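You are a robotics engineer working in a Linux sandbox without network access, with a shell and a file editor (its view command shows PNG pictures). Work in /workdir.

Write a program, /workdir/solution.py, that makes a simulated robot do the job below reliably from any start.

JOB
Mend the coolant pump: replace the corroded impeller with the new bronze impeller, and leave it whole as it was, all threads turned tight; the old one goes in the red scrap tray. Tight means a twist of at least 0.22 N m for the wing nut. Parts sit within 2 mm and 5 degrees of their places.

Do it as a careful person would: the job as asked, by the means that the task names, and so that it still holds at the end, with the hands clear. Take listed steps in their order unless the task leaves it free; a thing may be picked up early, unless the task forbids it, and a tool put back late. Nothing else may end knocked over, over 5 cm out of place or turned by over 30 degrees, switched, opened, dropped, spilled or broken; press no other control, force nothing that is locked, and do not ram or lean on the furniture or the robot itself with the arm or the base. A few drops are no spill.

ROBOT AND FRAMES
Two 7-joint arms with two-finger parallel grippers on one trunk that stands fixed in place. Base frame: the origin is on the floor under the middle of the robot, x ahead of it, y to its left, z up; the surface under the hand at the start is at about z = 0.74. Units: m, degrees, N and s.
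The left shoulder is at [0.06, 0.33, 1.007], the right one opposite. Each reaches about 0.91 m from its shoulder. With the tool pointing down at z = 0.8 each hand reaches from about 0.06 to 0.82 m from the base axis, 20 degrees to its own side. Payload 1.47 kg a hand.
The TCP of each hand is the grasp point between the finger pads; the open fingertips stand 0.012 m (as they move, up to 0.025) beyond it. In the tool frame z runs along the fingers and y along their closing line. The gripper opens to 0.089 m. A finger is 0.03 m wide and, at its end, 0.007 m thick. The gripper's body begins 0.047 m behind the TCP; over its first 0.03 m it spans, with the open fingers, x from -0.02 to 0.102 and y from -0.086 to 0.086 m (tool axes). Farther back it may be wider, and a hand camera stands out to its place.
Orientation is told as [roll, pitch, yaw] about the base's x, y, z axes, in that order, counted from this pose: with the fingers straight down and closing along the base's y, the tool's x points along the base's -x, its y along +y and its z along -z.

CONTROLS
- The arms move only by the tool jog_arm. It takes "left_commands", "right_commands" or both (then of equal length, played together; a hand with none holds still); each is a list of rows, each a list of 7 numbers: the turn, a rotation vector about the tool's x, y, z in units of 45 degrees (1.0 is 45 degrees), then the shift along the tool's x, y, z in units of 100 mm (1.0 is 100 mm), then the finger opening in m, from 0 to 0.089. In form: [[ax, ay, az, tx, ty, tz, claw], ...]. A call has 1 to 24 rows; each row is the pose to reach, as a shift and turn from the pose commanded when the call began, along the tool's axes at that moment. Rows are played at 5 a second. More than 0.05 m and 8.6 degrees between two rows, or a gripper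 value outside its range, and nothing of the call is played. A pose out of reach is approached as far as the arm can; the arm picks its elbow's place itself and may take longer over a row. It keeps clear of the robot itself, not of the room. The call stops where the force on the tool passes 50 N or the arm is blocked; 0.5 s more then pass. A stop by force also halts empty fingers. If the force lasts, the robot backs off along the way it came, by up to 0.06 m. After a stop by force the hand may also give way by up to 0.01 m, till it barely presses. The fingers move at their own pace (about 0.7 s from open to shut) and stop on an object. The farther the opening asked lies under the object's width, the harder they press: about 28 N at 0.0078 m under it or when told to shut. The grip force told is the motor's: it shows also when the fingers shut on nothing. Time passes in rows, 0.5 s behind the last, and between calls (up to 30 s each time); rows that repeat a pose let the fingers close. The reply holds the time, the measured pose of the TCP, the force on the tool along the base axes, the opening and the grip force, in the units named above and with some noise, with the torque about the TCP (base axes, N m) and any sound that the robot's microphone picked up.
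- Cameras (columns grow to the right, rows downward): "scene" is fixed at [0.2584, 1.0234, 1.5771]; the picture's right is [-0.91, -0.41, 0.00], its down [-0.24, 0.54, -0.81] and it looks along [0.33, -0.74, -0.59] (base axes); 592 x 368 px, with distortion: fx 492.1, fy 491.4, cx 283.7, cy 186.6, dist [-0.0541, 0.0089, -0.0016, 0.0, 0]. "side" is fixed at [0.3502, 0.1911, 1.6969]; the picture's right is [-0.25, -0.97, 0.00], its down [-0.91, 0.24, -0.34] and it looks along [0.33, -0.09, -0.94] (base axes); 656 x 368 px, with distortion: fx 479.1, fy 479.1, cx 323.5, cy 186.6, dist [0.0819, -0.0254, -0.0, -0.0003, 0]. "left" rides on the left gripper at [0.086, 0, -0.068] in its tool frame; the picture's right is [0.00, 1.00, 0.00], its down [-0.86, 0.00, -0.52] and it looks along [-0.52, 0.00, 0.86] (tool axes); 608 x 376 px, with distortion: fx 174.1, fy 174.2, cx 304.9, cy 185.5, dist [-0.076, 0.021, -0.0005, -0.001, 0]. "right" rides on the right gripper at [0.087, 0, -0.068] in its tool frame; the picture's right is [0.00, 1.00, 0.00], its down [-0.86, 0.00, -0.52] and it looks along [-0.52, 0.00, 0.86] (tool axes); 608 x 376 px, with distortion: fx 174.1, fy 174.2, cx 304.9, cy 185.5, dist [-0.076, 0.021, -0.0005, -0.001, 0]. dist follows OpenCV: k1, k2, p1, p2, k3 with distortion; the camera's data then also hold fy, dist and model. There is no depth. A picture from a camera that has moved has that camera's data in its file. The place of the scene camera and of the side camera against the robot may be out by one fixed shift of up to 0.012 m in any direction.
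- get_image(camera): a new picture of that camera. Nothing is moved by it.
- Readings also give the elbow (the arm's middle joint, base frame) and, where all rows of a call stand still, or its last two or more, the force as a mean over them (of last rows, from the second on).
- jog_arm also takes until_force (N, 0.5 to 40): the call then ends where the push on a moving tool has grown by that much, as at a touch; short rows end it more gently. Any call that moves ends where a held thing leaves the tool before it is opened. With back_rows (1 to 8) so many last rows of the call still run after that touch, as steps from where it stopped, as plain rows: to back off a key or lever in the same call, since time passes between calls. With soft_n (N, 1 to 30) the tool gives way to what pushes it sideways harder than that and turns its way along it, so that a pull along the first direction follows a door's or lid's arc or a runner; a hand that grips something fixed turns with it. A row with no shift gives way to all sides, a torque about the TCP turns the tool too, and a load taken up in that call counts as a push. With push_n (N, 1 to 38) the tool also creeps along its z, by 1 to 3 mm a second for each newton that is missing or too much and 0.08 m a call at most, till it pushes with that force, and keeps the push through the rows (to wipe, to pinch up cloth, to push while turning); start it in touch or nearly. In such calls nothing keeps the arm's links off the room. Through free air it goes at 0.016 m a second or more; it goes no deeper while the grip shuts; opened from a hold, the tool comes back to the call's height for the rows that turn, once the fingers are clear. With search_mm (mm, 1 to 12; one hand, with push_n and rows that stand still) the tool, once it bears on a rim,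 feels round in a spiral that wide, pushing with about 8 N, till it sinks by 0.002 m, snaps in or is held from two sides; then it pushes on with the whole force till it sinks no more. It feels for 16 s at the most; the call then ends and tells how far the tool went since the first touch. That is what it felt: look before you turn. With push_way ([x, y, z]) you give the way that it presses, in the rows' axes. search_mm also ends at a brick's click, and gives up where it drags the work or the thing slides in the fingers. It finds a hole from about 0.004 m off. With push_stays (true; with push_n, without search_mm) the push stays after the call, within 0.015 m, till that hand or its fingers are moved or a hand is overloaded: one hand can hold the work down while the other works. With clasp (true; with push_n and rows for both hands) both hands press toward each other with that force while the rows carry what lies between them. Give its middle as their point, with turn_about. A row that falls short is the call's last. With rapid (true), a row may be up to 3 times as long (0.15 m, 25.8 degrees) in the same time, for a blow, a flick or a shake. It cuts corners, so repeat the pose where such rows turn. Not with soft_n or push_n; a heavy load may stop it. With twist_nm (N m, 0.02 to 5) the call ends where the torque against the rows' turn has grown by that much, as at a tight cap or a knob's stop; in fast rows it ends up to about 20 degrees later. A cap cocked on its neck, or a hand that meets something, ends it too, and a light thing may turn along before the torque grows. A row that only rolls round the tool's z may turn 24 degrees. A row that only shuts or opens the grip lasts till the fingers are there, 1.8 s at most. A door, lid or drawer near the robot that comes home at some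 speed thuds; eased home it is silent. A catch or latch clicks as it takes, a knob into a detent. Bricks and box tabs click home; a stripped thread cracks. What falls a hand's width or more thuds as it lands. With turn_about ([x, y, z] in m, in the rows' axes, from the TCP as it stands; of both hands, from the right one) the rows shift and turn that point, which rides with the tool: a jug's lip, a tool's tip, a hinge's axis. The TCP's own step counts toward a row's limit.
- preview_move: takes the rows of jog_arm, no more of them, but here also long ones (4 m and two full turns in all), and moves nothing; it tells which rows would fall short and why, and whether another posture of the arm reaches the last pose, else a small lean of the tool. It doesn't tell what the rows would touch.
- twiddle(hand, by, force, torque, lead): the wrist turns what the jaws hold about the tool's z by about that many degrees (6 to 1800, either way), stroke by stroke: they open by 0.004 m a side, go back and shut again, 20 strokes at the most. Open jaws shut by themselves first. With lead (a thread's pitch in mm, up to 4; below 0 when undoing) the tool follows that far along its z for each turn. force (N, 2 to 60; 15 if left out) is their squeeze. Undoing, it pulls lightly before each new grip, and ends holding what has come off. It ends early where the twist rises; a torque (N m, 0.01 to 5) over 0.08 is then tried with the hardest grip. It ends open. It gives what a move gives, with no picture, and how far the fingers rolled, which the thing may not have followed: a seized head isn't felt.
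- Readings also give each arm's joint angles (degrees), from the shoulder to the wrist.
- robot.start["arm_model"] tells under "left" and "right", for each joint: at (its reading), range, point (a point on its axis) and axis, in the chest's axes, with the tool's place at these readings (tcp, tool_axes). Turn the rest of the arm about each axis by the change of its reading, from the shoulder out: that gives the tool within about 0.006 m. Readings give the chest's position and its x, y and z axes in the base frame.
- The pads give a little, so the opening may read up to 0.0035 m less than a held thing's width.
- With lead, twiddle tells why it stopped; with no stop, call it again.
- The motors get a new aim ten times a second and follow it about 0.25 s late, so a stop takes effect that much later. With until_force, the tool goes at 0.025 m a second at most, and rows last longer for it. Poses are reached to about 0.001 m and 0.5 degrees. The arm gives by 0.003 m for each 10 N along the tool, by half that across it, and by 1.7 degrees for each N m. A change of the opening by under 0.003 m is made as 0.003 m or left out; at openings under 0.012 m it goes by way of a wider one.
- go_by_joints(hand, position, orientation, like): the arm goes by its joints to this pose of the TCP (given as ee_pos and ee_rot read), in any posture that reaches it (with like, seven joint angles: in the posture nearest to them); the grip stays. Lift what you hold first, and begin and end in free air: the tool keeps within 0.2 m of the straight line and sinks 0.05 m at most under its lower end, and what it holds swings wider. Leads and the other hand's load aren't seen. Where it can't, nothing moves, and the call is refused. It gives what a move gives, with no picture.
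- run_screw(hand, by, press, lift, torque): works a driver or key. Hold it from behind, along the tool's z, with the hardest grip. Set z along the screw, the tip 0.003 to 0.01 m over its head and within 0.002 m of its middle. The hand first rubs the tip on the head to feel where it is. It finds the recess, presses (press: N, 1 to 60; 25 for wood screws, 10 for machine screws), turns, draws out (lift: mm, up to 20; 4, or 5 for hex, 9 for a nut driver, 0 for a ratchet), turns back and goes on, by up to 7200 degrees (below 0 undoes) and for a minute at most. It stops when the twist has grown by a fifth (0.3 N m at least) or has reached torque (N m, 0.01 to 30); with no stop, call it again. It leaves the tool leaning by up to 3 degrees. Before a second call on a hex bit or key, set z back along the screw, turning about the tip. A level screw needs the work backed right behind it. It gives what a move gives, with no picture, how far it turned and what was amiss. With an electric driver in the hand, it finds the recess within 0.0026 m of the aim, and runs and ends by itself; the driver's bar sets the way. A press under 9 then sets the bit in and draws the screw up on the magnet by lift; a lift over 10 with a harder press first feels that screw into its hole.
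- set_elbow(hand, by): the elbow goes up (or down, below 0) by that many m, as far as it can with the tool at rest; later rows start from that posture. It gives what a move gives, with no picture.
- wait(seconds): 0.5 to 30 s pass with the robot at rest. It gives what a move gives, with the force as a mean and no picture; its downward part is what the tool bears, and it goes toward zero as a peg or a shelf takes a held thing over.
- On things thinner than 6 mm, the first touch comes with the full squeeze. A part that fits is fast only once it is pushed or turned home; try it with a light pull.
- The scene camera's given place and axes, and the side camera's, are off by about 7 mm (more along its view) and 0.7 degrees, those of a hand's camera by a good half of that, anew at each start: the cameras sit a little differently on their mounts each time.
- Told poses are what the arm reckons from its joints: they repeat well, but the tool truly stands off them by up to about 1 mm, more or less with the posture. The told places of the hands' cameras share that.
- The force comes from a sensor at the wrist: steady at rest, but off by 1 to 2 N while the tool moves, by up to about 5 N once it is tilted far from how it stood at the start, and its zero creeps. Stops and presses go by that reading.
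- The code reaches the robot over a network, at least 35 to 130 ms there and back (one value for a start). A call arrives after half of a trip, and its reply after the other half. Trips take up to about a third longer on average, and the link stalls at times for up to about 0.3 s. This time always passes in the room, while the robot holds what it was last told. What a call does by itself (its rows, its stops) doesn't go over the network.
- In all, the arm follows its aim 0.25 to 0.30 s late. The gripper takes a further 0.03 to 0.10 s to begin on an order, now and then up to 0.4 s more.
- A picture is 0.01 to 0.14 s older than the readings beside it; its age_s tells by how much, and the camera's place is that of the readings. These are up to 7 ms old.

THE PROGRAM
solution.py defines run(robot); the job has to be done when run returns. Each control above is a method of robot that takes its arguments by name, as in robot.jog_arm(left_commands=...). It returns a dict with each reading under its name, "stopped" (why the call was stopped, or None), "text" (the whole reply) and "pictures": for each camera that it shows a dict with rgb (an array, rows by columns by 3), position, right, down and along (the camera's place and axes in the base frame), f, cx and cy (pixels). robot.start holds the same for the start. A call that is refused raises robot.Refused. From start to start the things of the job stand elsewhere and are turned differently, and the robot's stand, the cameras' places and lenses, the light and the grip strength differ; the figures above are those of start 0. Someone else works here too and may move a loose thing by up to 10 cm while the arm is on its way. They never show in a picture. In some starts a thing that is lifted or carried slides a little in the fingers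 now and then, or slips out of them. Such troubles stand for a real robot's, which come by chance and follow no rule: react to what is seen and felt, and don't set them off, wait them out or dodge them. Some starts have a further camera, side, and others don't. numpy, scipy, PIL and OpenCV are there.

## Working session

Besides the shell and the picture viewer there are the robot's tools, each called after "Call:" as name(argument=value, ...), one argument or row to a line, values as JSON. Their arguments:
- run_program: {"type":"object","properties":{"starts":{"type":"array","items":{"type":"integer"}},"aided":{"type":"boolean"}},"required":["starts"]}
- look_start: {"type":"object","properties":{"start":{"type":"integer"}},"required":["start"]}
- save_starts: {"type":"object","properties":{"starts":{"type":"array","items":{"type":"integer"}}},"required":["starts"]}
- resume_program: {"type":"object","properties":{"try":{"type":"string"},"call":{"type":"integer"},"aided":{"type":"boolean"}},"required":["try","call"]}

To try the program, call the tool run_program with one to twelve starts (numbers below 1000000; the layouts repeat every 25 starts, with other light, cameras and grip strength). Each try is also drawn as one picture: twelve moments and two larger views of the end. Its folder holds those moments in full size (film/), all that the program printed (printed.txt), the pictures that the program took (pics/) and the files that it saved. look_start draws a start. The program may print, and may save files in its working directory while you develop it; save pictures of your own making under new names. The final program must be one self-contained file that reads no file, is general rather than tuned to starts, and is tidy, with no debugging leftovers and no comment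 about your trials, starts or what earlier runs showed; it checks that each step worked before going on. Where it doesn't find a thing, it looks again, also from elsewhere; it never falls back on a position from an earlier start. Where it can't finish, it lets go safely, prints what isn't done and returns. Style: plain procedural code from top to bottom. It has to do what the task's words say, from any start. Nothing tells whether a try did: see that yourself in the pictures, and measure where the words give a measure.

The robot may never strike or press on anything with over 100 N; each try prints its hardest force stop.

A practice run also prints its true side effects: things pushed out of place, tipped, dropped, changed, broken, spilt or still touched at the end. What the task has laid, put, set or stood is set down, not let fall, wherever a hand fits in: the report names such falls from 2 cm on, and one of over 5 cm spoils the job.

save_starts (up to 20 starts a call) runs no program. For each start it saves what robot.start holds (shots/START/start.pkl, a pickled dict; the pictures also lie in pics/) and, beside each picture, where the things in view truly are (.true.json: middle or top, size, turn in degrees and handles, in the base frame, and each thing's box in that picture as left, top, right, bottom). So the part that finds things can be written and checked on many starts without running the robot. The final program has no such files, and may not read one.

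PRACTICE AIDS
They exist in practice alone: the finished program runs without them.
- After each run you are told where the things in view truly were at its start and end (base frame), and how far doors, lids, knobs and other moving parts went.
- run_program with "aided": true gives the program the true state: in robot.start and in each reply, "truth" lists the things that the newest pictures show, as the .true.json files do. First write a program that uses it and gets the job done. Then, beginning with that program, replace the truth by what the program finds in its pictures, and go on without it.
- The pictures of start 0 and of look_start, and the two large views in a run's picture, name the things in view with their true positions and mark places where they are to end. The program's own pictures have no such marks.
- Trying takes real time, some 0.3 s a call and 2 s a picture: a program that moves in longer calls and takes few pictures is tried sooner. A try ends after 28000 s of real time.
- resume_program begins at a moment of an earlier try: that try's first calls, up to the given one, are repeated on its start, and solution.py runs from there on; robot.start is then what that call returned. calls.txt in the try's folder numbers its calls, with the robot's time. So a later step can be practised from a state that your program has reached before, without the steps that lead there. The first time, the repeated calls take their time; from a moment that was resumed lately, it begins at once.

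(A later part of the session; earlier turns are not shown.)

```bash
cd /workdir/dev; cat p4_handling.py
```

```text
# --------------------------------------------------------------------------------------------- handling
# A part is a dict with its shape, its last known pose, its axis in the pump, "loose" (False while it is on
# its shaft or studs) and "fallen" (True from a slip until it is found again).

HOVER = 0.035                   # height at which a part is brought over the place where it is to stand

parts = {}
pump = {}


def is_nut(part):
    return part["shape"]["name"] == NUT["name"]


def is_lying(part):
    return is_nut(part) and part["shape"] is not NUT


def seat_of(hand, part):
    return mounted(pose_of(*part["axis"], part["shape"]["seat"]), pump[hand])


def obstacles(without=None):
    """Upright cylinders (x, y, radius, top) for all that stands on the bench."""
    body = [(0, 0, 0.057, IMPELLER_SEAT), *[(0.025, y, 0.016, COVER_SEAT) for y in np.linspace(-0.105, -0.05, 6)],
            *[(x, y, 0.007, COVER_SEAT) for x, y in 0.051 * directions(30)],
            *[(x, y, 0.014, COVER_SEAT) for x, y in STUDS], *[(x, y, 0.007, STUD_TOP) for x, y in STUDS],
            *[(x, y, 0.016, PLATE_TOP) for x, y in polygon(box(-0.06, 0.06, -0.07, 0.07), 0, RED, 9, 0)[:, :2]],
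            *[(x, y, 0.009, 0.017) for x, y in box(-0.061, 0.061, -0.071, 0.071)]]
    rim = polygon(box(-0.07, 0.07, -0.07, 0.07), 0, RED, 8, 0)
    things = [(body, pump[state["main"]]), ([(x, y, 0.01, TRAY_RIM) for x, y in rim[:, :2]], parts["tray"]["pose"])]
    for part in parts.values():
        shape = part["shape"]
        if part is not without and shape is not TRAY:
            things.append((np.delete(shape["solids"], 3, 1) if shape is COVER else [(0, 0, shape["radius"], shape["height"])],
                           part["pose"]))
    rows = [(np.array(solids), pose) for solids, pose in things]
    return np.vstack([np.column_stack([placed(solids[:, :3] * [1, 1, 0], pose)[:, :2], solids[:, 2], pose[2] + solids[:, 3]])
                      for solids, pose in rows])


def clearance(pose, opening, solids):
    """The least gap between the gripper at a pose and the cylinders."""
    fingers = [(x, side * (opening / 2 + out), z) for x in (-0.015, 0, 0.015) for side in (1, -1)
               for z, out in ((0, 0), (0, 0.008), (0.02, 0.012), (0.04, 0.024), (0.06, 0.034))]
    knuckles = [(x, y, 0.072) for x in (-0.025, 0, 0.025) for y in np.linspace(-0.086, 0.086, 11)]
    camera = [(x, y, 0.072) for x in np.linspace(-0.105, -0.04, 5) for y in np.linspace(-0.035, 0.035, 5)]
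    points = placed(np.array(fingers + knuckles + camera), pose)[:, None]
    beside = np.linalg.norm(points[..., :2] - solids[:, :2], axis=-1) - solids[:, 2]
    return np.maximum(beside, points[..., 2] - solids[:, 3]).min(initial=1)


def holds(hand, part):
    least, most = part["shape"]["width"]
    return grip[hand] == 0 and least < reading(hand, "opening") < most


def confirm_hold(hand, part):
    if not holds(hand, part):
        raise Mishap(f"the {part['shape']['name']} slipped out of the fingers")


def travel(hand, pose, opening=None, part=None):
    """Go up, across and down to a pose, over all that stands in between, with the part if one is held."""
    start, solids = aim[hand], obstacles(part)
    reach = part["shape"]["radius"] if part else 0.0
    hang = part["shape"]["grip_height"] + reach * np.sin(np.radians(tilt(part["pose"]))) if part else 0.0
    path = np.linspace(start[:2], pose[:2], 40)[:, None]
    near = np.linalg.norm(path - solids[:, :2], axis=-1).min(0) - solids[:, 2] < max(reach, 0.055) + 0.015
    height = max(start[2], pose[2], state["table"] + 0.06, *(solids[near, 3] + hang + 0.015))
    legs = [(within_reach(hand, at_height(start, height)), None)] if height > start[2] + 0.002 else []
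    legs += [(within_reach(hand, at_height(pose, height)), opening)]
    legs += [(pose, opening)] if height > pose[2] + 1e-4 else []
    for end, leg_opening in legs:
        arrived = move(hand, end, step=0.025, turn=14) if part else move(hand, end, leg_opening, turn=22)
        if part:
            confirm_hold(hand, part)
        if not arrived and state["reply"]["stopped"]:
            raise Mishap(f"the {hand} arm was stopped on its way")


def rest(hand):
    home = stance(hand, (0.3, 0.4 * SIDE[hand]), state["table"] + 0.26, 40)
    if apart(aim[hand], home) > 0.01:
        height = max(aim[hand][2], state["table"] + 0.17)
        if height > aim[hand][2]:
            move(hand, within_reach(hand, at_height(aim[hand], height)))
        move(hand, home, turn=22)
    if wrist_flipped(hand):
        go_by_joints(hand, home, state["robot"].start[f"{hand}_joint angles"])


def use(hand):
    """Get the other arm out of the way, and this one ready."""
    rest("left" if hand == "right" else "right")
    if wrist_flipped(hand):
        rest(hand)
    return hand


def yaw_steps(shape):
    return np.arange(-shape["period"] / 2, shape["period"] / 2, np.clip(0.25 / shape["radius"], 3, 10))


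def mistaken(views, part, shape, pose):
    """Whether what the views show in that form and pose is something else that looks like the part."""
    if is_nut(part):
        local = carried(pose, pump[state["main"]], np.zeros(6))
        return all(np.abs(local[:3]) < [0.075, 0.085, 0.005]) or any(
            other is not part and is_nut(other) and np.linalg.norm(other["pose"][:3] - pose[:3]) < 0.014
            for other in parts.values())
    if shape is NEW_IMPELLER or shape is OLD_IMPELLER:
        disc = np.linalg.norm(GRID - pose[:2], axis=-1) < 0.035
        maps = [paint_map(view, pose[2] + 0.01 - state["table"]) for view in views]
        bronze, seen = (sum(masks[name][disc].sum() for masks in maps) for name in ("bronze", "seen"))
        return (bronze > 0.15 * seen) != (shape is NEW_IMPELLER)
    return False


def adopt(views, part, guesses, span, slack, others=()):
    """Give the part the form and pose that the views show best near the guesses. Tells whether they show it."""
    best = 0
    for shape, guess in guesses:
        pose = scan(views, shape, guess, span, yaw_steps(shape), others)
        pose, agreement = fit(views, shape, pose, slack, others, WIDE if slack[4] > 1 else MEDIUM)
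        if is_nut(part):
            pose, agreement = pose_of(*pose[:4]), agreement - 0.003 * tilt(pose)
        if agreement > max(best, shape["least"]) and not mistaken(views, part, shape, pose):
            best = agreement
            part.update(shape=shape, pose=pose)
    return best > 0


def recognise(views, part, within, others=()):
    """Look for a part as it was last seen, else on the bench at most so far from there."""
    shape, last = part["shape"], part["pose"]
    places = [last[:2]]
    for view in views:
        allowed = np.linalg.norm(GRID - last[:2], axis=-1) < within
        if is_nut(part):
            allowed &= share(paint_map(view, shape["level"])["bench"], 0.026, 0.04) > 0.45
            allowed &= np.linalg.norm(GRID - view["position"][:2], axis=-1) < 0.25
        places += [place for place in blobs(view, shape, allowed) if min(apart(place, other) for other in places) > 0.01]
    guesses = [pose_of(*place, state["table"], last[3]) for place in places]
    if last[2] > state["table"] + 0.003 or tilt(last) > 3:
        guesses.insert(0, last)
    span, slack = max(0.016, 0.4 * shape["radius"]), [0.01, 0.01, shape["rise"], 5, 0.3, 0.3]
    forms = forms_of(shape) if len(views) > 1 else [shape]
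    return any(adopt(views, part, [(form, guess) for form in forms], span, slack, others) for guess in guesses)


def look_round(hand, place, height):
    views = []
    for roll in (60, 175, 290):
        travel(hand, stance(hand, place, height, roll), 0.08)
        settle(hand)
        views.append(look(hand))
    return views


def look_closely(hand, part):
    """Three views of where the part is thought to be, from so high that it may lie on all that stands there."""
    shape, place, solids = part["shape"], part["pose"], obstacles(part)
    near = np.linalg.norm(solids[:, :2] - place[:2], axis=1) - solids[:, 2] < 0.075
    floor = max([state["table"] + 0.04, place[2], *solids[near, 3]])
    return look_round(hand, place, floor + max(shape["height"], 0.8 * shape["radius"]) + 0.003)


def locate(hand, part):
    """Find a loose part from where the hand is, else from places round about. Tells whether it had kept its place."""
    last = part["pose"]
    settle(hand)
    if recognise([look(hand)], part, 0.03 if is_nut(part) else 0.16):
        return apart(part["pose"], last) < 0.012 and abs(part["pose"][3] - last[3]) < 8
    inward = pump[hand][:2] - [0.15, 0] - last[:2]
    for way, height, within in ((0, 0.14, 0.16), (0.3, 0.2, 1), (0.6, 0.2, 1), (1, 0.2, 1)):
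        if recognise(look_round(hand, last[:2] + way * inward, state["table"] + height), part, within):
            return False
    raise Trouble(f"the {part['shape']['name']} is nowhere to be seen")


def seen_on_seat(views, hand, part):
    """Look for a part on its shaft or studs, at any height there, and note how it stands."""
    shape, seat = forms_of(part["shape"])[0], seat_of(hand, part)
    others = [(COVER, raised(pump[hand], COVER_SEAT))] * is_nut(part)
    rises = np.arange(-THREAD * is_nut(part), shape["entry"] - 0.002, 0.00375)
    guesses = [scan(views, shape, raised(seat, rise), 0, yaw_steps(shape), others) for rise in rises]
    pose, agreement = max((fit(views, shape, guess, [0.0004, 0.0004, 0.002, 5, 1, 1], others, NARROW) for guess in guesses),
                          key=lambda result: result[1])
    seen = agreement > 0.42 and not mistaken(views, part, shape, pose)
    if seen:
        part.update(shape=shape, pose=pose, loose=False)
    return seen


def find_fallen(hand, part):
    """Look where a part has come to rest, also leaning or on other things, until a view from above bears that out."""
    for attempt in range(6):
        last, views = part["pose"], look_closely(use(hand), part)
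        forms, span = forms_of(part["shape"]), 0.03 if is_nut(part) else 0.012
        if is_nut(part):
            levels = [0, PLATE_TOP, NUT_SEAT] if apart(last, pump[hand]) < 0.15 else [0]
            guesses = [(form, pose_of(*last[:2], state["table"] + level, last[3])) for form in forms for level in levels]
        else:
            guesses = [(form, guess) for form in forms for guess in leaning_guesses(views, form, last)]
        part.update(pose=guesses[0][1], loose=True)
        seated = apart(last, seat_of(hand, part)) < 0.09 and seen_on_seat(views, hand, part)
        if seated or adopt(views, part, guesses, span, [0.006, 0.006, 0.006, 5, 8, 8]):
            if apart(part["pose"], last) < 0.015:
                part["fallen"] = None
                return
        elif (attempt or is_nut(part)) and not recognise(views, part, 0.25):
            locate(hand, part)
    raise Trouble(f"the {part['shape']['name']} cannot be made out")


def plan_grip(part, target, period):
    """The hand, and its poses at the part and at the target, that lean least and keep clear of all else.

    The part may arrive turned by any multiple of period. The hand only leans about its closing line, so the
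    part stays upright in it. A nut is taken askew only where there is no other way; it turns as the fingers shut.
    """
    shape, pose, solids = part["shape"], part["pose"], np.vstack([obstacles(part), (0, 0, 2, state["table"])])
    best, best_cost = None, np.inf

    def tool(part_pose, yaw, pitch):
        relative = np.radians(yaw - part_pose[3])
        lean = pitch * np.sin(relative), -pitch * np.cos(relative)
        height = shape["grip_height"] + 0.015 * abs(np.sin(np.radians(pitch)))
        return mounted(pose_of(0, 0, height, yaw - part_pose[3], lean), part_pose)

    def cost(hand, tool_pose, foot, lift):
        roll = roll_of(hand, tool_pose)
        if not ROLL_RANGE[0] - 0.5 <= roll <= ROLL_RANGE[1] + 0.5 or stretch(hand, raised(tool_pose, lift)) > LONGEST_STRETCH:
            return np.inf
        gap = clearance(tool_pose, shape["opening"], solids[(solids[:, 3] > foot + 0.003) | (solids[:, 3] < foot - 0.015)])
        if gap < -0.006:
            return np.inf
        return 4000 * max(0, 0.006 - gap) + 300 * max(0, 0.015 - gap) + 0.01 * min(roll, 400 - roll)

    rolls = np.arange(ROLL_RANGE[0], ROLL_RANGE[1] + 1, 10)
    for pitch in sorted(np.arange(-26, 25, 2), key=abs):
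        for hand in SIDE:
            yaws = bearing(hand, pose) + SIDE[hand] * rolls
            for yaw in [*set(nearest_angle(pose[3], yaws, shape["period"])), *yaws] if is_nut(part) else yaws:
                skew = abs(nearest_angle(pose[3], yaw, shape["period"]) - yaw) * is_nut(part)
                total = abs(pitch) + (hand != state["main"]) * shape["other_hand"] + (skew > 1) * (30 + skew / 4)
                total += 25 * sum(abs(nearest_angle(blocked, yaw) - yaw) < 15 for blocked in part.get("blocked", ()))
                if total >= best_cost:
                    continue
                start = tool(pose, yaw, pitch)
                total += cost(hand, start, pose[2], 0.005 if part["loose"] else shape["entry"] + 0.003)
                turns = nearest_angle(target[3] - pose[3], bearing(hand, target) + SIDE[hand] * rolls - yaw, period)
                for turn in set(turns) if total < best_cost else ():
                    end = tool(pose_of(*target[:3], pose[3] + turn, target[4:]), yaw + turn, pitch)
                    end_cost = cost(hand, end, target[2], shape["entry"] + 0.006)
                    if total + end_cost < best_cost:
                        best, best_cost = (hand, start, end), total + end_cost
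    return best


def drawn_back(pose, part, gap):
    """The pose of a hand, shifted along the part's axis until the fingertips stand a gap over its top."""
    axis = rotation(part["pose"])[:, 2]
    return pose + [*(part["shape"]["height"] + gap - (pose[:3] - part["pose"][:3]) @ axis) * axis, 0, 0, 0]


def pick_up(part, target, period):
    """Grip a part and lift it clear. Returns the hand and the target, turned as the plan has it."""
    shape = part["shape"]
    for _ in range(6):
        plan = plan_grip(part, target, period)
        if not plan:
            raise Trouble(f"the {shape['name']} cannot be gripped where it lies")
        hand, start, end = plan
        planned = part["pose"]
        travel(use(hand), within_reach(hand, drawn_back(start, part, 0.02)), shape["opening"])
        if not part["loose"] or is_lying(part):
            settle(hand)
            break
        if locate(hand, part):
            break
        if is_lying(part):
            raise Mishap("a wing nut has toppled")
    else:
        raise Mishap(f"the {shape['name']} does not stay in one place")
    shift = part["pose"] - planned
    start = start + [*shift[:3], shift[3] * is_nut(part), 0, 0]
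    move(hand, within_reach(hand, drawn_back(start, part, 0.008)))
    if not move(hand, start, step=0.005, until_force=6) and aim[hand][2] > start[2] + 0.003:
        part.setdefault("blocked", []).append(start[3])
        raise Mishap(f"the fingers met something beside the {shape['name']}")
    set_fingers(hand, 0.0)
    if not holds(hand, part):
        raise Mishap(f"the grip missed the {shape['name']}")
    if shape is NUT:
        part["pose"][3] = nearest_angle(start[3], part["pose"][3], 180)
    part["in_hand"] = carried(part["pose"], measured(hand), np.zeros(6)) * [1, 0, 1, 1, 1, 1]
    state["held"] = hand, part
    draw = 0.005 if part["loose"] else shape["entry"] + 0.003
    if not move(hand, raised(start, draw), step=0.003, until_force=15) and holds(hand, part):
        raise Mishap(f"the {shape['name']} does not come off")
    part.update(loose=True, blocked=[])
    confirm_hold(hand, part)
    move(hand, within_reach(hand, raised(start, HOVER)), step=0.02)
    confirm_hold(hand, part)
    return hand, pose_of(*target[:3], nearest_angle(target[3], part["pose"][3] + end[3] - start[3], period), target[4:])


def tool_for(part, target):
    """The pose of the hand that puts the held part at the target."""
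    return carried(np.zeros(6), part["in_hand"], target)


def check_grip(hand, part):
    """Look whether the held part has slid in the fingers; a nut mirrors too much there to tell. Returns the view."""
    settle(hand)
    confirm_hold(hand, part)
    view = look(hand)
    if not is_nut(part):
        expected = mounted(part["in_hand"], view["hand"])
        fits = [fit([view], part["shape"], raised(expected, -slide), [0.003, 0.003, 0.003, 4, 4, 4], reaches=WIDE)
                for slide in (0, 0.005, 0.01)]
        pose, agreement = max(fits, key=lambda result: result[1])
        points = part["shape"]["edges"][:, :3]
        if agreement > 0.4 and np.abs(placed(points, pose) - placed(points, expected)).max() > 0.0024:
            part["in_hand"] = carried(pose, view["hand"], np.zeros(6))
    return view


def release(hand, part):
    """Open the fingers and draw them back. The part stays where the hand has it."""
    part["pose"] = mounted(part["in_hand"], measured(hand))
    set_fingers(hand, part["shape"]["opening"])
    state["held"] = None
    move(hand, within_reach(hand, at_height(aim[hand], part["pose"][2] + part["shape"]["height"] + 0.02)))


def set_down(hand, part, target):
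    """From close above, lower the held part until it bears on the level place at target, and let go."""
    touched = not move(hand, tool_for(part, raised(target, 0.01)), step=0.005, until_force=6) or lower(hand, 0.022)
    confirm_hold(hand, part)
    if not touched or mounted(part["in_hand"], measured(hand))[2] > target[2] + 0.008:
        state["bare"] &= np.linalg.norm(GRID - target[:2], axis=-1) > 0.04
        raise Mishap(f"the {part['shape']['name']} found no level footing")
    release(hand, part)


def free_spot(part, hand, tipping=False):
    """A bare piece of bench near the pump where the hand can set the part down; tipped over, it needs more room."""
    shape, centre = part["shape"], pump[hand]
    room = cv2.distanceTransform(np.pad(state["bare"], 1).astype(np.uint8), cv2.DIST_L2, 5)[1:-1, 1:-1] * CELL
    for x, y, radius, top in obstacles(part):
        tall = 0.03 if top > state["table"] + 0.05 else 0.0
        room = np.minimum(room, np.linalg.norm(GRID - [x, y], axis=-1) - radius - tall)
    lack = np.maximum(0, max(shape["radius"], 0.07 if tipping else 0.035) + 0.025 - room)
    span = np.linalg.norm(GRID - shoulder(hand)[:2], axis=-1)
    cost = 30 * lack + np.linalg.norm(GRID - centre[:2], axis=-1) + 2 * np.maximum(0, GRID[..., 0] - centre[0] + 0.1)
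    cost += 10 * (np.maximum(0, span - 0.64) + np.maximum(0, (0.52 if tipping else 0.36) - span))
    return pose_of(*GRID[np.unravel_index(cost.argmin(), cost.shape)], state["table"], part["pose"][3])


def stand_up(nut):
    """Take a lying nut by its wing tips, tip the hand over until the nut hangs upright, and set it down so."""
    hand, _ = pick_up(nut, free_spot(nut, state["main"]), 10)
    spot = free_spot(nut, hand, tipping=True)
    above = pose_of(*spot[:2], state["table"] + 0.045, bearing(hand, spot) + SIDE[hand] * 180)
    travel(hand, leant(hand, above, nut["shape"]["tip"]), part=nut)
    lower(hand, 0.045)
    release(hand, nut)
    rest(hand)
    find_fallen(hand, nut)
    if is_lying(nut):
        raise Mishap("a wing nut does not stand yet")


def recover():
    """After a mishap: set down what is still held, open the fingers and get them clear."""
    if state["held"]:
        hand, part = state["held"]
        move(hand, aim[hand], hold=1)
        if holds(hand, part) and part["loose"]:
            spot = free_spot(part, hand)
            spot[3] = mounted(part["in_hand"], aim[hand])[3] + bearing(hand, spot) - bearing(hand, aim[hand])
            travel(hand, within_reach(hand, tool_for(part, raised(spot, HOVER))), part=part)
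            check_grip(hand, part)
            lower(hand, HOVER + 0.02, step=0.002)
            confirm_hold(hand, part)
            release(hand, part)
        elif not holds(hand, part):
            part.update(pose=at_height(mounted(part["in_hand"], aim[hand]), state["table"]), loose=True, fallen=hand)
        state["held"] = None
    for hand in SIDE:
        if aim[hand][2] < state["table"] + 0.12:
            set_fingers(hand, min(0.089, max(reading(hand, "opening") + 0.012, 0.046)))
            move(hand, within_reach(hand, at_height(aim[hand], state["table"] + 0.13)), step=0.02)


def persist(step, *arguments):
    """Carry out a step, beginning it again after a mishap."""
    for attempt in range(12):
        try:
            if attempt:
                recover()
            for part in parts.values():
                if part.get("fallen") or is_lying(part):
                    find_fallen(part.get("fallen") or hand_on_side(part["pose"]), part)
                if is_lying(part):
                    stand_up(part)
            return step(*arguments)
        except (Mishap, state["robot"].Refused) as mishap:
            print(f"{mishap}; trying again")
    raise Trouble("too many attempts went wrong")


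def push_home(hand, part, seat):
    """Carry the held part over its shaft or studs, lower it, feeling for the way on if it stops short, and let go."""
    def home():
        confirm_hold(hand, part)
        pose = mounted(part["in_hand"], measured(hand))
        return pose[2] < seat[2] + min(0.0035, entry / 3) and apart(pose, seat) < 0.006

    entry = part["shape"]["entry"]
    travel(hand, tool_for(part, raised(seat, entry + 0.008)), part=part)
    for _ in range(2):
        check_grip(hand, part)
        move(hand, tool_for(part, raised(seat, entry + 0.005)), step=0.01)
        touched = lower(hand, entry + 0.01, force=5, step=0.0015)
        if touched and not home():
            down = tool_frame(aim[hand])[1].T @ [0, 0, -1]
            move(hand, aim[hand], hold=1, push_n=6 if is_nut(part) else 12, search_mm=5, push_way=down.tolist())
        if touched and home():
            release(hand, part)
            return
        move(hand, at_height(aim[hand], tool_for(part, raised(seat, entry + 0.008))[2]), step=0.005)
    raise Mishap(f"the {part['shape']['name']} does not go home")
```

```bash
cd /workdir/dev; cat p5_job.py
```

```text
# ------------------------------------------------------------------------------------------------- nuts
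# The fingers stand a little apart on both sides of the hub and push the wings round like a fork.

FORK, STROKE_RANGE = 0.021, (45.0, 305.0)
WING_LAG, PINCH_LAG = 30.0, 21.0        # how far the forked and the shut fingers turn before they meet the wings
OVERRUN = 12.0                          # how far a brisk stroke carries a nut on after the twist has stopped it
TIGHT = 0.4                             # the twist that a nut has to bear, well over the 0.22 N m asked for


def holds_hub(hand):
    return 0.0125 < reading(hand, "opening") < 0.0195


def stud_pose(hand, nut, height):
    return mounted(pose_of(*nut["axis"], height, np.degrees(np.arctan2(nut["axis"][1], nut["axis"][0]))), pump[hand])


def fork_pose(hand, nut, yaw):
    pose = within_reach(hand, stud_pose(hand, nut, NUT_SEAT + 0.02) * [1, 1, 1, 0, 0, 0])
    pose[2:4] = pose[2] - 0.007 + 0.02 * np.sin(np.radians(tilt(pose))), yaw
    pose[:3] -= 0.008 * rotation(pose)[:, 2]
    return pose


def stroke_start(hand, nut, way):
    """The yaw along the wings from which the wrist can turn farthest that way, and the yaw where it must stop."""
    first, last = sorted(bearing(hand, nut["pose"]) + SIDE[hand] * np.array(STROKE_RANGE), reverse=way < 0)
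    start = nearest_angle(nut["pose"][3], first + 90 * way, 180)
    return start, last


def straddle(hand, nut, way):
    pose = fork_pose(hand, nut, stroke_start(hand, nut, way)[0])
    travel(hand, within_reach(hand, raised(pose, 0.032)), NUT["opening"])
    settle(hand)
    if not move(hand, pose, step=0.006, until_force=6) and aim[hand][2] > pose[2] + 0.003:
        raise Mishap("the fingers met something beside a wing nut")


def spin(hand, nut, angle, twist):
    """Turn a straddled nut (anticlockwise above 0), stroke by stroke, and let go. Tells whether the twist stopped it."""
    way, goal, free = int(np.sign(angle)), nut["pose"][3] + angle, True
    while free and way * (goal - nut["pose"][3]) > 3:
        start, limit = stroke_start(hand, nut, way)
        by = way * min(way * (goal - nut["pose"][3]), way * (limit - start) - WING_LAG, 180)
        begin, end = fork_pose(hand, nut, start), fork_pose(hand, nut, start + by + way * WING_LAG)
        steps = [(aim[hand], NUT["opening"])] + line(aim[hand], begin, NUT["opening"], 0.04, 23.0)
        steps += [(begin, FORK)] + line(begin, end, FORK, 0.04, 23.0)
        free = follow(hand, steps, rapid=True, twist_nm=twist)
        turned = way * (aim[hand][3] - start) - WING_LAG + (0 if free else OVERRUN)
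        nut["pose"][3] += way * np.clip(turned, 0, 180) * (grip[hand] == FORK)
    move(hand, aim[hand] - [0, 0, 0, way * 15, 0, 0])
    set_fingers(hand, NUT["opening"])
    return not free


def remove_nut(number):
    nut = parts[number]
    if not nut["loose"]:
        hand = use(state["main"])
        if nut["doubtful"] and not seen_on_seat(look_closely(hand, nut), hand, nut):
            nut["fallen"] = hand
            raise Mishap("a wing nut is not on its stud")
        left = (seat_of(hand, nut)[2] - nut["pose"][2]) / THREAD if nut["doubtful"] else 1
        half_turns = np.clip(round(left * HALF_TURNS), 1, HALF_TURNS) + 1
        nut["doubtful"] = True
        straddle(hand, nut, 1)
        lined_up = (bearing(hand, nut["pose"]) + SIDE[hand] * 40 - nut["pose"][3]) % 180
        if spin(hand, nut, 180 * (half_turns - (lined_up > 120)) + lined_up, 1.2):
            raise Mishap("a wing nut turns too hard")
        nut["pose"][2] = seat_of(hand, nut)[2]
    park(number)


def park(name):
    part = parts[name]
    hand, spot = pick_up(part, free_spot(part, state["main"]), 10)
    travel(hand, tool_for(part, raised(spot, HOVER)), part=part)
    check_grip(hand, part)
    set_down(hand, part, spot)


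def refit_nut(number):
    """Spin a nut down to just above the cover, which would tip if one nut bore on it alone."""
    nut = parts[number]
    if not nut["loose"]:
        remove_nut(number)
    hand, seat = pick_up(nut, stud_pose(state["main"], nut, NUT["seat"]), 10)
    if not holds_hub(hand):
        raise Mishap("a wing nut sits askew in the fingers")
    seat[:3] = seat_of(hand, nut)[:3]
    push_home(hand, nut, seat)
    nut["pose"], nut["loose"] = pose_of(*seat[:3], nut["pose"][3]), False
    hand, top = use(state["main"]), nut["pose"][3]
    straddle(hand, nut, -1)
    spin(hand, nut, 55 - 180 * HALF_TURNS, 0.3)
    if top - nut["pose"][3] < 180 * (HALF_TURNS - 2):
        raise Mishap("a wing nut binds on its thread")
    nut["pose"][2], nut["doubtful"] = pump[hand][2] + NUT_SEAT, False


def make_snug(number):
    nut = parts[number]
    if nut["doubtful"]:
        refit_nut(number)
    hand = use(state["main"])
    straddle(hand, nut, -1)
    nut["snug"] = spin(hand, nut, -180 * 4, 0.1)
    if not nut["snug"]:
        nut["doubtful"] = True
        raise Mishap("a wing nut does not take its thread")


def tighten(number):
    """Shut the fingers on a nut, so that its twist can be felt, and turn on in small steps until it is tight."""
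    hand, nut = use(state["main"]), parts[number]
    if not nut["snug"]:
        make_snug(number)
    straddle(hand, nut, -1)
    start, limit = stroke_start(hand, nut, -1)
    zero = reading(hand, "ft_torque")[2]
    set_fingers(hand, 0.0)
    gripped, twist = holds_hub(hand), 0.0
    while gripped and twist < TIGHT and aim[hand][3] > max(limit - 10, start - 110):
        move(hand, fork_pose(hand, nut, min(aim[hand][3] - 4, start - 12)), hold=1)
        twist = reading(hand, "ft_torque")[2] - zero
    nut["pose"][3] += (aim[hand][3] + PINCH_LAG - start) * gripped
    set_fingers(hand, NUT["opening"])
    if not gripped:
        seen_on_seat(look_closely(hand, nut), hand, nut)
        raise Mishap("the grip missed a wing nut")
    if twist < TIGHT:
        nut["snug"] = False
        raise Mishap("a wing nut is not tight yet")


# -------------------------------------------------------------------------------------------------- job


def first_sight(views, shape):
    """A rough place for a thing, from the views or else from lookouts over the bench."""
    for view in views:
        for place in blobs(view, shape)[:1]:
            yield place
    for place in ((0.5, 0.1), (0.5, -0.1), (0.5, 0.3), (0.5, -0.3)):
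        hand = use(hand_on_side(place))
        move(hand, stance(hand, place, state["table"] + 0.28, 30), turn=22, hold=1)
        yield from blobs(look(hand), shape)[:2]


def find_pump(views):
    for place in first_sight(views, CLOSED_PUMP):
        hand = use(hand_on_side(place))
        move(hand, stance(hand, place - [0.03, 0], state["table"] + 0.2, 30), 0.06, turn=22, hold=1)
        view = look(hand)
        for spot in blobs(view, CLOSED_PUMP, np.linalg.norm(GRID - place, axis=-1) < 0.1):
            pose = scan([view], CLOSED_PUMP, pose_of(*spot, state["table"]), 0.036, np.arange(-180, 180, 3))
            pose, agreement = fit([view], CLOSED_PUMP, pose, [0.01, 0.01, 0.008, 3, 0.3, 0.3], reaches=WIDE)
            if agreement > 0.55:
                return pose
    raise Trouble("the pump is nowhere to be seen")


def survey_pump(hand, pose):
    """Measure the pump and the mount of the hand's camera from four sides, and the height by touch."""
    use(hand)
    move(hand, stance(hand, pose, max(aim[hand][2], pose[2] + 0.16), 300), 0.06, turn=22)
    views = []
    for roll in (300, 210, 120, 30):
        move(hand, stance(hand, pose, pose[2] + TUBE_TOP + 0.022, roll), turn=22, hold=2)
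        views.append(look(hand))
    mount[hand] = np.zeros(6)
    pose, _ = fit(views, CLOSED_PUMP, pose, [0.01, 0.01, 0.008, 3, 0.15, 0.15], reaches=(8, *WIDE), calibrate=hand)
    start = stance(hand, pose, pose[2] + TUBE_TOP + 0.012, 30)
    move(hand, start, 0.03)
    if not lower(hand, 0.026):
        raise Trouble("the pump is not where the camera shows it")
    pose[2] = aim[hand][2] - TUBE_TOP - 0.012 * np.sin(np.radians(tilt(start)))
    move(hand, raised(start, 0.01))
    pose, agreement = fit(views, CLOSED_PUMP, pose, [0.003, 0.003, 0.0002, 1, 0.1, 0.1], reaches=WIDE, calibrate=hand)
    if agreement < 0.55:
        raise Trouble("the pump does not look as expected")
    pump[hand], state["table"] = pose * [1, 1, 1, 1, 0, 0], pose[2]
    return views


def survey():
    views = [view_from(camera, state["reply"]["pictures"][camera])
             for camera in ("left", "right", "side", "scene") if camera in state["reply"]["pictures"]]
    pose = find_pump(views)
    main = state["main"] = hand_on_side(pose)
    survey_pump("left" if main == "right" else "right", pose)
    close_views = survey_pump(main, pose)
    state["bare"] = np.any([paint_map(view, 0)["bench"] for view in views + close_views], 0) & (GRID[..., 0] > 0.33)
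    state["bare"] = share(state["bare"], 0, 0.009) > 0.7
    for number, stud in enumerate(STUDS):
        nut = parts[number] = dict(shape=NUT, axis=stud, pose=mounted(pose_of(*stud, NUT_SEAT), pump[main]), loose=False)
        nut["doubtful"] = not seen_on_seat(close_views, main, nut)
    parts["cover"] = dict(shape=COVER, axis=(0, 0), pose=raised(pump[main], COVER_SEAT), loose=False)
    parts["old"] = dict(shape=OLD_IMPELLER, axis=(0, 0), pose=raised(pump[main], IMPELLER_SEAT), loose=False)
    for name, shape in (("tray", TRAY), ("new", NEW_IMPELLER)):
        away = np.linalg.norm(GRID - pose[:2], axis=-1) > 0.1
        places = [place for view in views + close_views for place in blobs(view, shape, away)[:1]]
        place = min(places, key=lambda a: sum(apart(a, b) for b in places)) if places else pose[:2] - [0.15, 0]
        part = parts[name] = dict(shape=shape, axis=(0, 0), pose=pose_of(*place, state["table"]), loose=True)
        if any(recognise([view], part, 0.06) for view in close_views + views[:2]):
            part["pose"][2] = state["table"]


def scrap_old_impeller():
    old, tray = parts["old"], parts["tray"]
    if tray.pop("lost", False):
        locate(use(hand_on_side(tray["pose"])), tray)
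    hand, target = pick_up(old, raised(tray["pose"], TRAY_FLOOR), 10)
    for _ in range(5):
        target[:3] = *tray["pose"][:2], state["table"] + TRAY_FLOOR
        travel(hand, within_reach(hand, tool_for(old, raised(target, TRAY_RIM + 0.012))), part=old)
        view = check_grip(hand, old)
        if not recognise([view], tray, 0.16, [(old["shape"], mounted(old["in_hand"], view["hand"]))]):
            tray["lost"] = True
            raise Mishap("the tray is out of sight")
        if apart(tray["pose"], target) < 0.012:
            break
    else:
        raise Mishap("the tray does not stay in one place")
    target[:2] = tray["pose"][:2]
    set_down(hand, old, target)
    locate(hand, tray)
    if apart(tray["pose"], old["pose"]) > 0.015:
        locate(hand, old)
    if apart(tray["pose"], old["pose"]) > 0.04:
        raise Mishap("the corroded impeller is not in the tray")


def fit_into_pump(name, period):
    part = parts[name]
    hand, planned = pick_up(part, seat_of(state["main"], part), period)
    seat = seat_of(hand, part)
    seat[3] = nearest_angle(seat[3], planned[3], period)
    push_home(hand, part, seat)
    settle(hand)
    pose, agreement = fit([look(hand)], part["shape"], seat, [0.002, 0.002, 0.002, 3, 3, 3])
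    if agreement < 0.45 or np.linalg.norm(pose[:3] - seat[:3]) > 0.002 or tilt(pose) > 2:
        part["fallen"] = hand
        raise Mishap(f"the {part['shape']['name']} does not sit right")
    part["pose"], part["loose"] = seat, False


def run(robot):
    state.update(robot=robot, reply=robot.start, table=0.74, held=None, stopped=set(SIDE))
    for hand in SIDE:
        aim[hand], grip[hand] = measured(hand), 0.089
    nuts = range(len(STUDS))
    to_do = [("find the pump", survey),
             *[("take the wing nuts off", remove_nut, number) for number in nuts],
             ("lift the cover off", park, "cover"),
             ("put the corroded impeller in the scrap tray", scrap_old_impeller),
             ("fit the bronze impeller", fit_into_pump, "new", 60),
             ("put the cover back", fit_into_pump, "cover", 360),
             *[("screw the wing nuts on", refit_nut, number) for number in nuts],
             *[("tighten the wing nuts", make_snug, number) for number in nuts],
             *[("tighten the wing nuts", tighten, number) for number in [*nuts, *nuts]]]
    try:
        while to_do:
            persist(*to_do[0][1:])
            to_do.pop(0)
        print("The pump is mended.")
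    except Trouble as trouble:
        print(f"Stopped because {trouble}. Not done:", "; ".join(dict.fromkeys(step[0] for step in to_do)))
    for _ in range(3):
        try:
            recover()
            for hand in SIDE:
                rest(hand)
            break
        except (Mishap, robot.Refused) as mishap:
            print(mishap)
```

```bash
cd /workdir/dev; cat p2_shapes.py p3_vision.py
```

```text
# ----------------------------------------------------------------------------------------------- shapes
# An edge point is [x, y, z, outward normal (3), colour weights (3), wall]. The weighted colour is higher
# on the inner side. With a wall below it (wall > 0) an edge only counts where that wall faces away from
# the camera, at the foot of a wall (wall < 0) only where it faces the camera.
# A solid is an upright cylinder (x, y, radius, bottom, top).

LIGHT, GREEN, RED, TEAL, WARM = (1 / 3, 1 / 3, 1 / 3), (0, 1, 0), (1, -1, 0), (-1, 1, 0), (1, 0, -1)
STUDS = [(0.066 * np.cos(a), 0.066 * np.sin(a)) for a in np.radians([0, 120, 240])]
IMPELLER_SEAT, SHAFT_TOP, COVER_SEAT, NUT_SEAT, STUD_TOP, TUBE_TOP = 0.043, 0.071, 0.064, 0.072, 0.085, 0.104
PLATE_TOP, TRAY_FLOOR, TRAY_RIM = 0.008, 0.004, 0.030
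THREAD, HALF_TURNS = 0.0075, 12         # how far a wing nut rises and turns before it is loose


def edge_points(points, z, normals, colour, wall):
    return np.array([[*p, z, *n, 0, *colour, wall] for p, n in zip(points, normals)])


def directions(count):
    angle = np.linspace(0, 2 * np.pi, count, endpoint=False)
    return np.stack([np.cos(angle), np.sin(angle)], 1)


def ring(x, y, z, radius, colour, count, hole=False, wall=0.0):
    normals = directions(count)
    return edge_points([x, y] + radius * normals, z, -normals if hole else normals, colour, wall)


def polygon(corners, z, colour, count, margin, hole=False, wall=0.0):
    points, normals = [], []
    for a, b in zip(np.array(corners), np.roll(corners, -1, 0)):
        points += [a + (b - a) * t for t in np.linspace(margin, 1 - margin, count)]
        normals += [np.array([b[1] - a[1], a[0] - b[0]]) / np.linalg.norm(b - a) * (-1 if hole else 1)] * count
    return edge_points(points, z, normals, colour, wall)


def box(x0, x1, y0, y1):
    return [(x0, y0), (x1, y0), (x1, y1), (x0, y1)]


def vane(turn):
    u = np.linspace(-0.85, 0.8, 10) + np.array([[0], [1e-3]])
    angle = np.radians(turn - 3.88 + 27.44 * u - 0.71 * u * u)
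    middle, ahead = (0.027 + 0.012 * u)[..., None] * np.stack([np.cos(angle), np.sin(angle)], -1)
    normals = (ahead - middle)[:, ::-1] * [1, -1] / np.linalg.norm(ahead - middle, axis=1)[:, None]
    return np.vstack([edge_points(middle + s * 0.00117 * normals, 0.0145, s * normals, GREEN, 0) for s in (1, -1)])


def cover_edges(z):
    return [ring(0, 0, z + 0.008, 0.0551, LIGHT, 90, wall=0.008), ring(0, 0, z + 0.04, 0.0161, LIGHT, 36, hole=True),
            *[ring(x, y, z + 0.008, 0.0122, LIGHT, 24, wall=0.008) for x, y in STUDS]]


def cover_solids(z):
    return [(0, 0, 0.023, z + 0.008, z + 0.04), (0, 0, 0.056, z, z + 0.0075),
            *[(x, y, 0.013, z, z + 0.0075) for x, y in STUDS]]


PLATE = [polygon(box(-0.075, 0.0747, -0.0848, 0.0848), 0.0075, TEAL, 14, 0.05, wall=0.008),
         polygon(box(-0.0725, -0.0596, -0.05, 0.05), 0.009, LIGHT, 12, 0.2)]
HOUSING = [(0, 0, 0.056, 0.03, 0.063), *[(x, y, 0.014, 0.04, 0.063) for x, y in STUDS]]
CLOSED_PUMP = dict(
    edges=np.vstack(PLATE + cover_edges(COVER_SEAT)), period=360, radius=0.11, paint="teal", level=0.01,
    solids=HOUSING + cover_solids(COVER_SEAT) + [(x, y, 0.009, NUT_SEAT, STUD_TOP) for x, y in STUDS])
TRAY = dict(
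    edges=np.vstack([polygon(box(-0.07, 0.07, -0.07, 0.07), TRAY_RIM, RED, 14, 0.12, wall=0.03),
                     polygon(box(-0.07, 0.07, -0.07, 0.07), 0, RED, 14, 0.12, wall=-0.03)]),
    name="scrap tray", solids=[], period=90, radius=0.1, paint="red", level=0.015, rise=0.002, least=0.5)
NEW_IMPELLER = dict(
    name="bronze impeller",
    edges=np.vstack([ring(0, 0, 0.0026, 0.0397, WARM, 70), *[vane(turn) for turn in range(0, 360, 60)],
                     ring(0, 0, 0.029, 0.0119, GREEN, 24),
                     polygon(0.0058 * directions(6), 0.029, LIGHT, 4, 0.25, hole=True)]),
    solids=[(0, 0, 0.013, 0.004, 0.028), (0, 0, 0.04, 0, 0.0026)], period=60, radius=0.04, disc=0.04, height=0.029,
    paint="bronze", level=0.01, width=(0.0205, 0.0275), opening=0.045, grip_height=0.016,
    seat=IMPELLER_SEAT, entry=SHAFT_TOP - IMPELLER_SEAT, rise=0.001, least=0.5, other_hand=3)
OLD_IMPELLER = dict(NEW_IMPELLER, name="corroded impeller", paint="brown", rise=0.004)
COVER = dict(
    name="cover",
    edges=np.vstack(cover_edges(0) + [ring(x, y, 0.008, 0.005, LIGHT, 16, hole=True, wall=0.008) for x, y in STUDS]),
    solids=cover_solids(0), period=120, radius=0.078, disc=0.055, height=0.04,
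    paint="light", level=0.008, width=(0.0405, 0.0475), opening=0.068, grip_height=0.016,
    seat=COVER_SEAT, entry=STUD_TOP - COVER_SEAT, rise=0.001, least=0.5, other_hand=10)
NUT = dict(
    name="wing nut",
    edges=np.vstack([ring(0, 0, 0.00985, 0.0076, LIGHT, 20), ring(0, 0, 0.00985, 0.0045, LIGHT, 14, hole=True),
                     polygon(box(0.0108, 0.0172, -0.0016, 0.0016), 0.0198, LIGHT, 3, 0.3),
                     polygon(box(-0.0172, -0.0108, -0.0016, 0.0016), 0.0198, LIGHT, 3, 0.3)]),
    solids=[], period=180, radius=0.02, height=0.02,
    paint="light", level=0.012, width=(0.002, 0.042), opening=0.046, grip_height=0.002,
    seat=NUT_SEAT + THREAD, entry=STUD_TOP - NUT_SEAT - THREAD, rise=0.0005, least=0.65, other_hand=15)


def lying_nut(edges, tip):
    """A nut with its wing tips along y and its hub up or toward +x. It is gripped by these tips, right on the bench.

    Tipped over by so many degrees, it comes to rest one step nearer to standing.
    """
    return dict(NUT, edges=np.vstack(edges), tip=tip, period=360, opening=0.054, grip_height=-0.003)


def wings(roll, pitch, height):
    corners = np.array([(11.2, 8.1), (7, 16.1), (0, 19.2), (-5.6, 16.8), (-4.6, 11.2), (2.5, 7.5)]) / 1000
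    edges = np.vstack([polygon(wing, 0.0016, LIGHT, 4, 0.2) for wing in (corners, corners[::-1] * [1, -1])])
    edges[:, :3] = placed(edges[:, :3], pose_of(0, 0, height, 0, (roll, pitch)))
    return edges


UPTURNED_NUT = lying_nut(
    [ring(0, 0, 0.0198, 0.0078, LIGHT, 20), ring(0, 0, 0.0198, 0.0045, LIGHT, 14, hole=True),
     *[edge_points([(0.0016 * side, y)], 0.021 - 0.525 * abs(y), [(side, 0)], LIGHT, 0)
       for side in (1, -1) for y in (-0.015, -0.013, -0.011, 0.011, 0.013, 0.015)]], 62)
UPTURNED_IMPELLER = dict(
    OLD_IMPELLER, solids=[], level=0.029, width=(0.074, 0.084), opening=0.089, grip_height=0.007, least=0.7,
    edges=np.vstack([ring(0, 0, 0.029, 0.0397, WARM, 40),
                     polygon(0.0058 * directions(6), 0.029, LIGHT, 6, 0.2, hole=True)]))
FORMS = {NUT["name"]: [NUT, lying_nut([wings(17, 0, 0.008)], 62), lying_nut([wings(-17, 0, 0.008)], 62),
                       lying_nut([wings(0, -30, 0.0046)], 38), UPTURNED_NUT],
         OLD_IMPELLER["name"]: [OLD_IMPELLER, UPTURNED_IMPELLER]}


def forms_of(shape):
    """The ways in which a thing may lie, the upright one first."""
    return FORMS.get(shape["name"], [shape])

# ----------------------------------------------------------------------------------------------- vision


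def view_from(camera, picture):
    view = dict(picture, camera=camera, image=picture["rgb"].astype(np.float32), position=np.array(picture["position"]),
                axes=Rotation.from_matrix(np.array([picture[k] for k in ("right", "down", "along")]).T).as_matrix())
    if camera in SIDE:
        view.update(hand=measured(camera), opening=reading(camera, "opening"))
    return view


def look(camera):
    return view_from(camera, state["robot"].get_image(camera=camera)["pictures"][camera])


def camera_frame(view):
    offset = mount.get(view["camera"], np.zeros(6))
    return view["position"] + view["axes"] @ offset[:3], view["axes"] @ Rotation.from_rotvec(offset[3:]).as_matrix()


def project(view, points):
    position, axes = camera_frame(view)
    local = (points - position) @ axes
    depth = np.maximum(local[..., 2], 1e-3)
    x, y = local[..., 0] / depth, local[..., 1] / depth
    k1, k2, p1, p2, k3 = view.get("dist", np.zeros(5))
    r2 = x * x + y * y
    scale = 1 + r2 * (k1 + r2 * (k2 + r2 * k3))
    return np.stack([view["cx"] + view["f"] * (x * scale + 2 * p1 * x * y + p2 * (r2 + 2 * x * x)),
                     view["cy"] + view.get("fy", view["f"]) * (y * scale + p1 * (r2 + 2 * y * y) + 2 * p2 * x * y)], -1)


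def sample(image, pixels, how=cv2.INTER_LINEAR):
    pixels = pixels.astype(np.float32)
    return cv2.remap(image, pixels[..., 0], pixels[..., 1], how, borderMode=cv2.BORDER_REPLICATE)


def in_sight(view, points, things=()):
    """Which points lie in the picture and behind neither the gripper nor one of the (shape, pose) things."""
    eye = camera_frame(view)[0]
    pixels = project(view, points)
    seen = np.all((pixels > 6) & (pixels < np.array(view["image"].shape[1::-1]) - 7), -1)
    if "hand" in view:
        tcp, axes = tool_frame(view["hand"])
        source, target = (eye - tcp) @ axes, (points - tcp) @ axes
        for x in (0.018, 0, -0.018):
            t = (x - source[0]) / np.minimum(target[..., 0] - source[0], -1e-6)
            y = np.abs(source[1] + t * (target[..., 1] - source[1])) - view["opening"] / 2
            z = source[2] + t * (target[..., 2] - source[2])
            seen &= ~((t < 1) & ((z < -0.04) | (z < 0.028) & (y > -0.002) & (y < 0.021 - 0.4 * z)))
    for shape, pose in things:
        axes = rotation(pose)
        source, target = (eye - pose[:3]) @ axes, (points - pose[:3]) @ axes
        for x, y, radius, bottom, top in shape["solids"]:
            for z in np.linspace(bottom, top, 5):
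                t = (z - target[..., 2]) / (source[2] - target[..., 2])
                cut = target[..., :2] + t[..., None] * (source[:2] - target[..., :2]) - [x, y]
                seen &= ~((z > target[..., 2] - 0.0005) & (top > target[..., 2] + 0.0005)
                          & (np.linalg.norm(cut, axis=-1) < radius))
    return seen


def outline(view, shape, pose, others):
    """The visible edge points of a shape: their rows, places, pixels and outward directions in the picture."""
    edges, axes = shape["edges"], rotation(pose)
    points, normals = placed(edges[:, :3], pose), edges[:, 3:6] @ axes.T
    rays = camera_frame(view)[0] - points
    keep = edges[:, 9] * np.sum(normals * rays, 1) / np.abs(rays @ axes[:, 2]) < 0.0003
    keep &= in_sight(view, points, [(shape, pose), *others])
    points, normals = points[keep], normals[keep]
    pixels = project(view, points)
    along = project(view, points + 1e-4 * np.cross(axes[:, 2], normals)) - pixels
    across = along[:, ::-1] * [1, -1] / np.maximum(np.linalg.norm(along, axis=1), 1e-9)[:, None]
    across *= np.sign(np.sum(across * (project(view, points + 1e-4 * normals) - pixels), 1))[:, None]
    return edges[keep], points, pixels, across


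def scan(views, shape, pose, span, yaws, others=()):
    """The pose on a grid round the given one at which the shape's edges show the most contrast."""
    steps = np.linspace(-span, span, 2 * int(np.ceil(span / min(0.003, shape["radius"] / 20))) + 1)
    shifts = np.array([(x, y, 0) for x in steps for y in steps])
    images = [cv2.GaussianBlur(view["image"], (0, 0), 0.7) for view in views]
    best, best_score = pose, -np.inf
    for yaw in yaws:
        turned = pose + [0, 0, 0, yaw, 0, 0]
        total, count = np.zeros(len(shifts)), 10
        for view, image in zip(views, images):
            edges, points, _, across = outline(view, shape, turned, others)
            if len(edges):
                pixels = project(view, points + shifts[:, None])
                step = sample(image, pixels - 1.5 * across) - sample(image, pixels + 1.5 * across)
                total += np.tanh(np.einsum("snc,nc->sn", step, edges[:, 6:9]) / 20).sum(1)
                count += len(edges)
        if total.max() / count > best_score:
            best, best_score = turned + [*shifts[total.argmax()], 0, 0, 0], total.max() / count
    return best


def match_edges(view, shape, pose, others, reach):
    """For each visible edge point: its place on the shape, the nearest fitting edge, its normal and a weight."""
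    edges, _, pixels, across = outline(view, shape, pose, others)
    if not len(edges):
        return edges[:, :3], pixels, across, np.zeros(0)
    offsets = np.arange(-reach - 1, reach + 1.01, 0.25)
    lines = pixels[:, None] + offsets[:, None] * across[:, None]
    colours = np.mean([sample(view["image"], lines + side * across[:, None, ::-1] * [1, -1], cv2.INTER_CUBIC)
                       for side in (-0.7, 0, 0.7)], 0)
    profile = np.einsum("nsc,nc->ns", colours, edges[:, 6:9])
    slope, offsets = (profile[:, :-6] - profile[:, 6:]) / 1.5, offsets[4:-4]
    before, here, after = slope[:, :-2], slope[:, 1:-1], slope[:, 2:]
    peaks = (here >= before) & (here > after) & (here > 2.5)
    pick = np.arange(len(edges)), np.argmax(peaks * here * np.exp(-0.5 * (offsets / reach) ** 2), 1)
    bend = np.minimum(before[pick] - 2 * here[pick] + after[pick], -1e-6)
    offset = offsets[pick[1]] + 0.25 * np.clip(0.5 * (before[pick] - after[pick]) / bend, -1, 1) - 0.17
    return edges[:, :3], pixels + offset[:, None] * across, across, peaks[pick] * np.minimum(1, here[pick] / 12)


NARROW, MEDIUM, WIDE = (2, 1.5, 1.5), (4, 3, 2, 2, 1.5), (8, 5, 3, 2, 2, 1.5)     # pixels searched, round by round


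def fit(views, shape, pose, slack, others=(), reaches=MEDIUM, calibrate=None):
    """Pull a pose onto the edges in the views; slack tells how sure each of its six numbers is.

    With calibrate, the mount of that camera is adjusted too. Returns the pose and the share of edge points
    that agree with it.
    """
    prior, sigma = np.array(pose, float), np.array(slack, float)
    if calibrate:
        prior, sigma = np.append(prior, np.zeros(6)), np.append(sigma, [0.004] * 3 + [0.008] * 3)
    values = np.append(pose, mount[calibrate]) if calibrate else prior.copy()

    def misses(trial):
        if calibrate:
            mount[calibrate] = trial[6:]
        return np.concatenate([np.sum((project(view, placed(points, trial[:6])) - found) * across, 1)
                               for view, (points, found, across, _) in zip(views, matches)])

    for reach in reaches:
        matches = [match_edges(view, shape, values[:6], others, reach) for view in views]
        strength = np.concatenate([match[3] for match in matches])
        miss = misses(values)
        slopes = np.stack([(misses(values + nudge * 1e-3) - miss) * 1e3 for nudge in np.diag(sigma)], 1)
        change = np.zeros(len(values))
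        for _ in range(8):
            weight = 4 * strength / (1 + ((miss + slopes @ change) / (0.2 * reach)) ** 2)
            change = np.linalg.solve(slopes.T @ (slopes * weight[:, None]) + np.eye(len(values)),
                                     -slopes.T @ (weight * miss) - (values - prior) / sigma)
        values = values + change * sigma
        miss = misses(values)
    return values[:6], np.sum((strength > 0) & (np.abs(miss) < 0.7)) / max(len(miss), 0.3 * len(shape["edges"]))


CELL = 0.004
GRID = np.stack(np.meshgrid(np.arange(0.28, 0.96, CELL), np.arange(-0.56, 0.56, CELL), indexing="ij"), -1)


def paint_map(view, level):
    """The bench from above, as the view shows it at a height over the top: a mask for each kind of paint."""
    points = np.dstack([GRID, np.full(GRID.shape[:2], state["table"] + level)])
    seen = in_sight(view, points)
    colours = sample(view["image"], project(view, points))
    if not seen.any():
        seen[0, 0] = True
    levels = colours[seen].sum(1)
    bench = np.median(colours[seen][levels <= np.percentile(levels, 60)], 0)
    red, green, blue = np.moveaxis(colours / np.maximum(bench, 1), -1, 0) + 0.02
    grey = (red + green + blue) / 3
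    vivid = 1 - np.minimum(np.minimum(red, green), blue) / np.maximum(np.maximum(red, green), blue)
    masks = dict(teal=(green > 1.35 * red) & (green > blue),
                 red=(red > 1.9 * green) & (green < 1.3 * blue) & (red > 0.8),
                 bronze=(red > 1.15 * green) & (green > 1.35 * blue) & (red > 1.05),
                 brown=(red > 1.1 * green) & (green > 1.07 * blue) & (red < 1.7),
                 light=(vivid < 0.18) & (grey > 1.45),
                 bench=(vivid < 0.15) & (grey > 0.65) & (grey < 1.3))
    return {name: mask & seen for name, mask in masks.items()} | {"seen": seen}


def share(mask, inner, outer):
    """For each cell, the share of the ring round it that the mask covers."""
    reach = int(outer / CELL)
    distance = CELL * np.hypot(*np.mgrid[-reach:reach + 1, -reach:reach + 1])
    kernel = ((distance >= inner) & (distance <= outer)).astype(np.float32)
    return cv2.filter2D(mask.astype(np.float32), -1, kernel / kernel.sum(), borderType=cv2.BORDER_CONSTANT)


def patch_map(view, paint, radius, level):
    """For each cell, how much the view shows a patch of that paint and size there."""
    masks = paint_map(view, level)
    return share(masks[paint], 0, 0.85 * radius) - share(masks[paint] | masks["light"], 1.2 * radius, 1.2 * radius + 0.025)


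def blobs(view, shape, allowed=True):
    """Places on the bench where the view shows a patch like the shape, the likeliest first."""
    score, places = patch_map(view, shape["paint"], shape["radius"], shape["level"]) * allowed, []
    while len(places) < 5 and score.max() > 0.08:
        places.append(GRID[np.unravel_index(score.argmax(), score.shape)])
        score[np.linalg.norm(GRID - places[-1], axis=-1) < 1.5 * shape["radius"]] = 0
    return places


def leaning_guesses(views, shape, near):
    """Poses that lean every way, round the point in space near a pose at which the views agree on the shape's disc."""
    levels, allowed = np.arange(0.004, 0.1, 0.006), np.linalg.norm(GRID - near[:2], axis=-1) < 0.15
    scores = [allowed * sum(patch_map(view, shape["paint"], shape["disc"], level) for view in views) for level in levels]
    level, row, column = np.unravel_index(np.argmax(scores), np.shape(scores))
    middles = [pose_of(*GRID[row, column], state["table"] + levels[level], near[3], by * direction)
               for by, count in ((0, 1), (15, 6), (30, 10), (45, 12), (60, 12)) for direction in directions(count)]
    return [mounted(pose_of(0, 0, -shape["level"]), middle) for middle in middles]
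```

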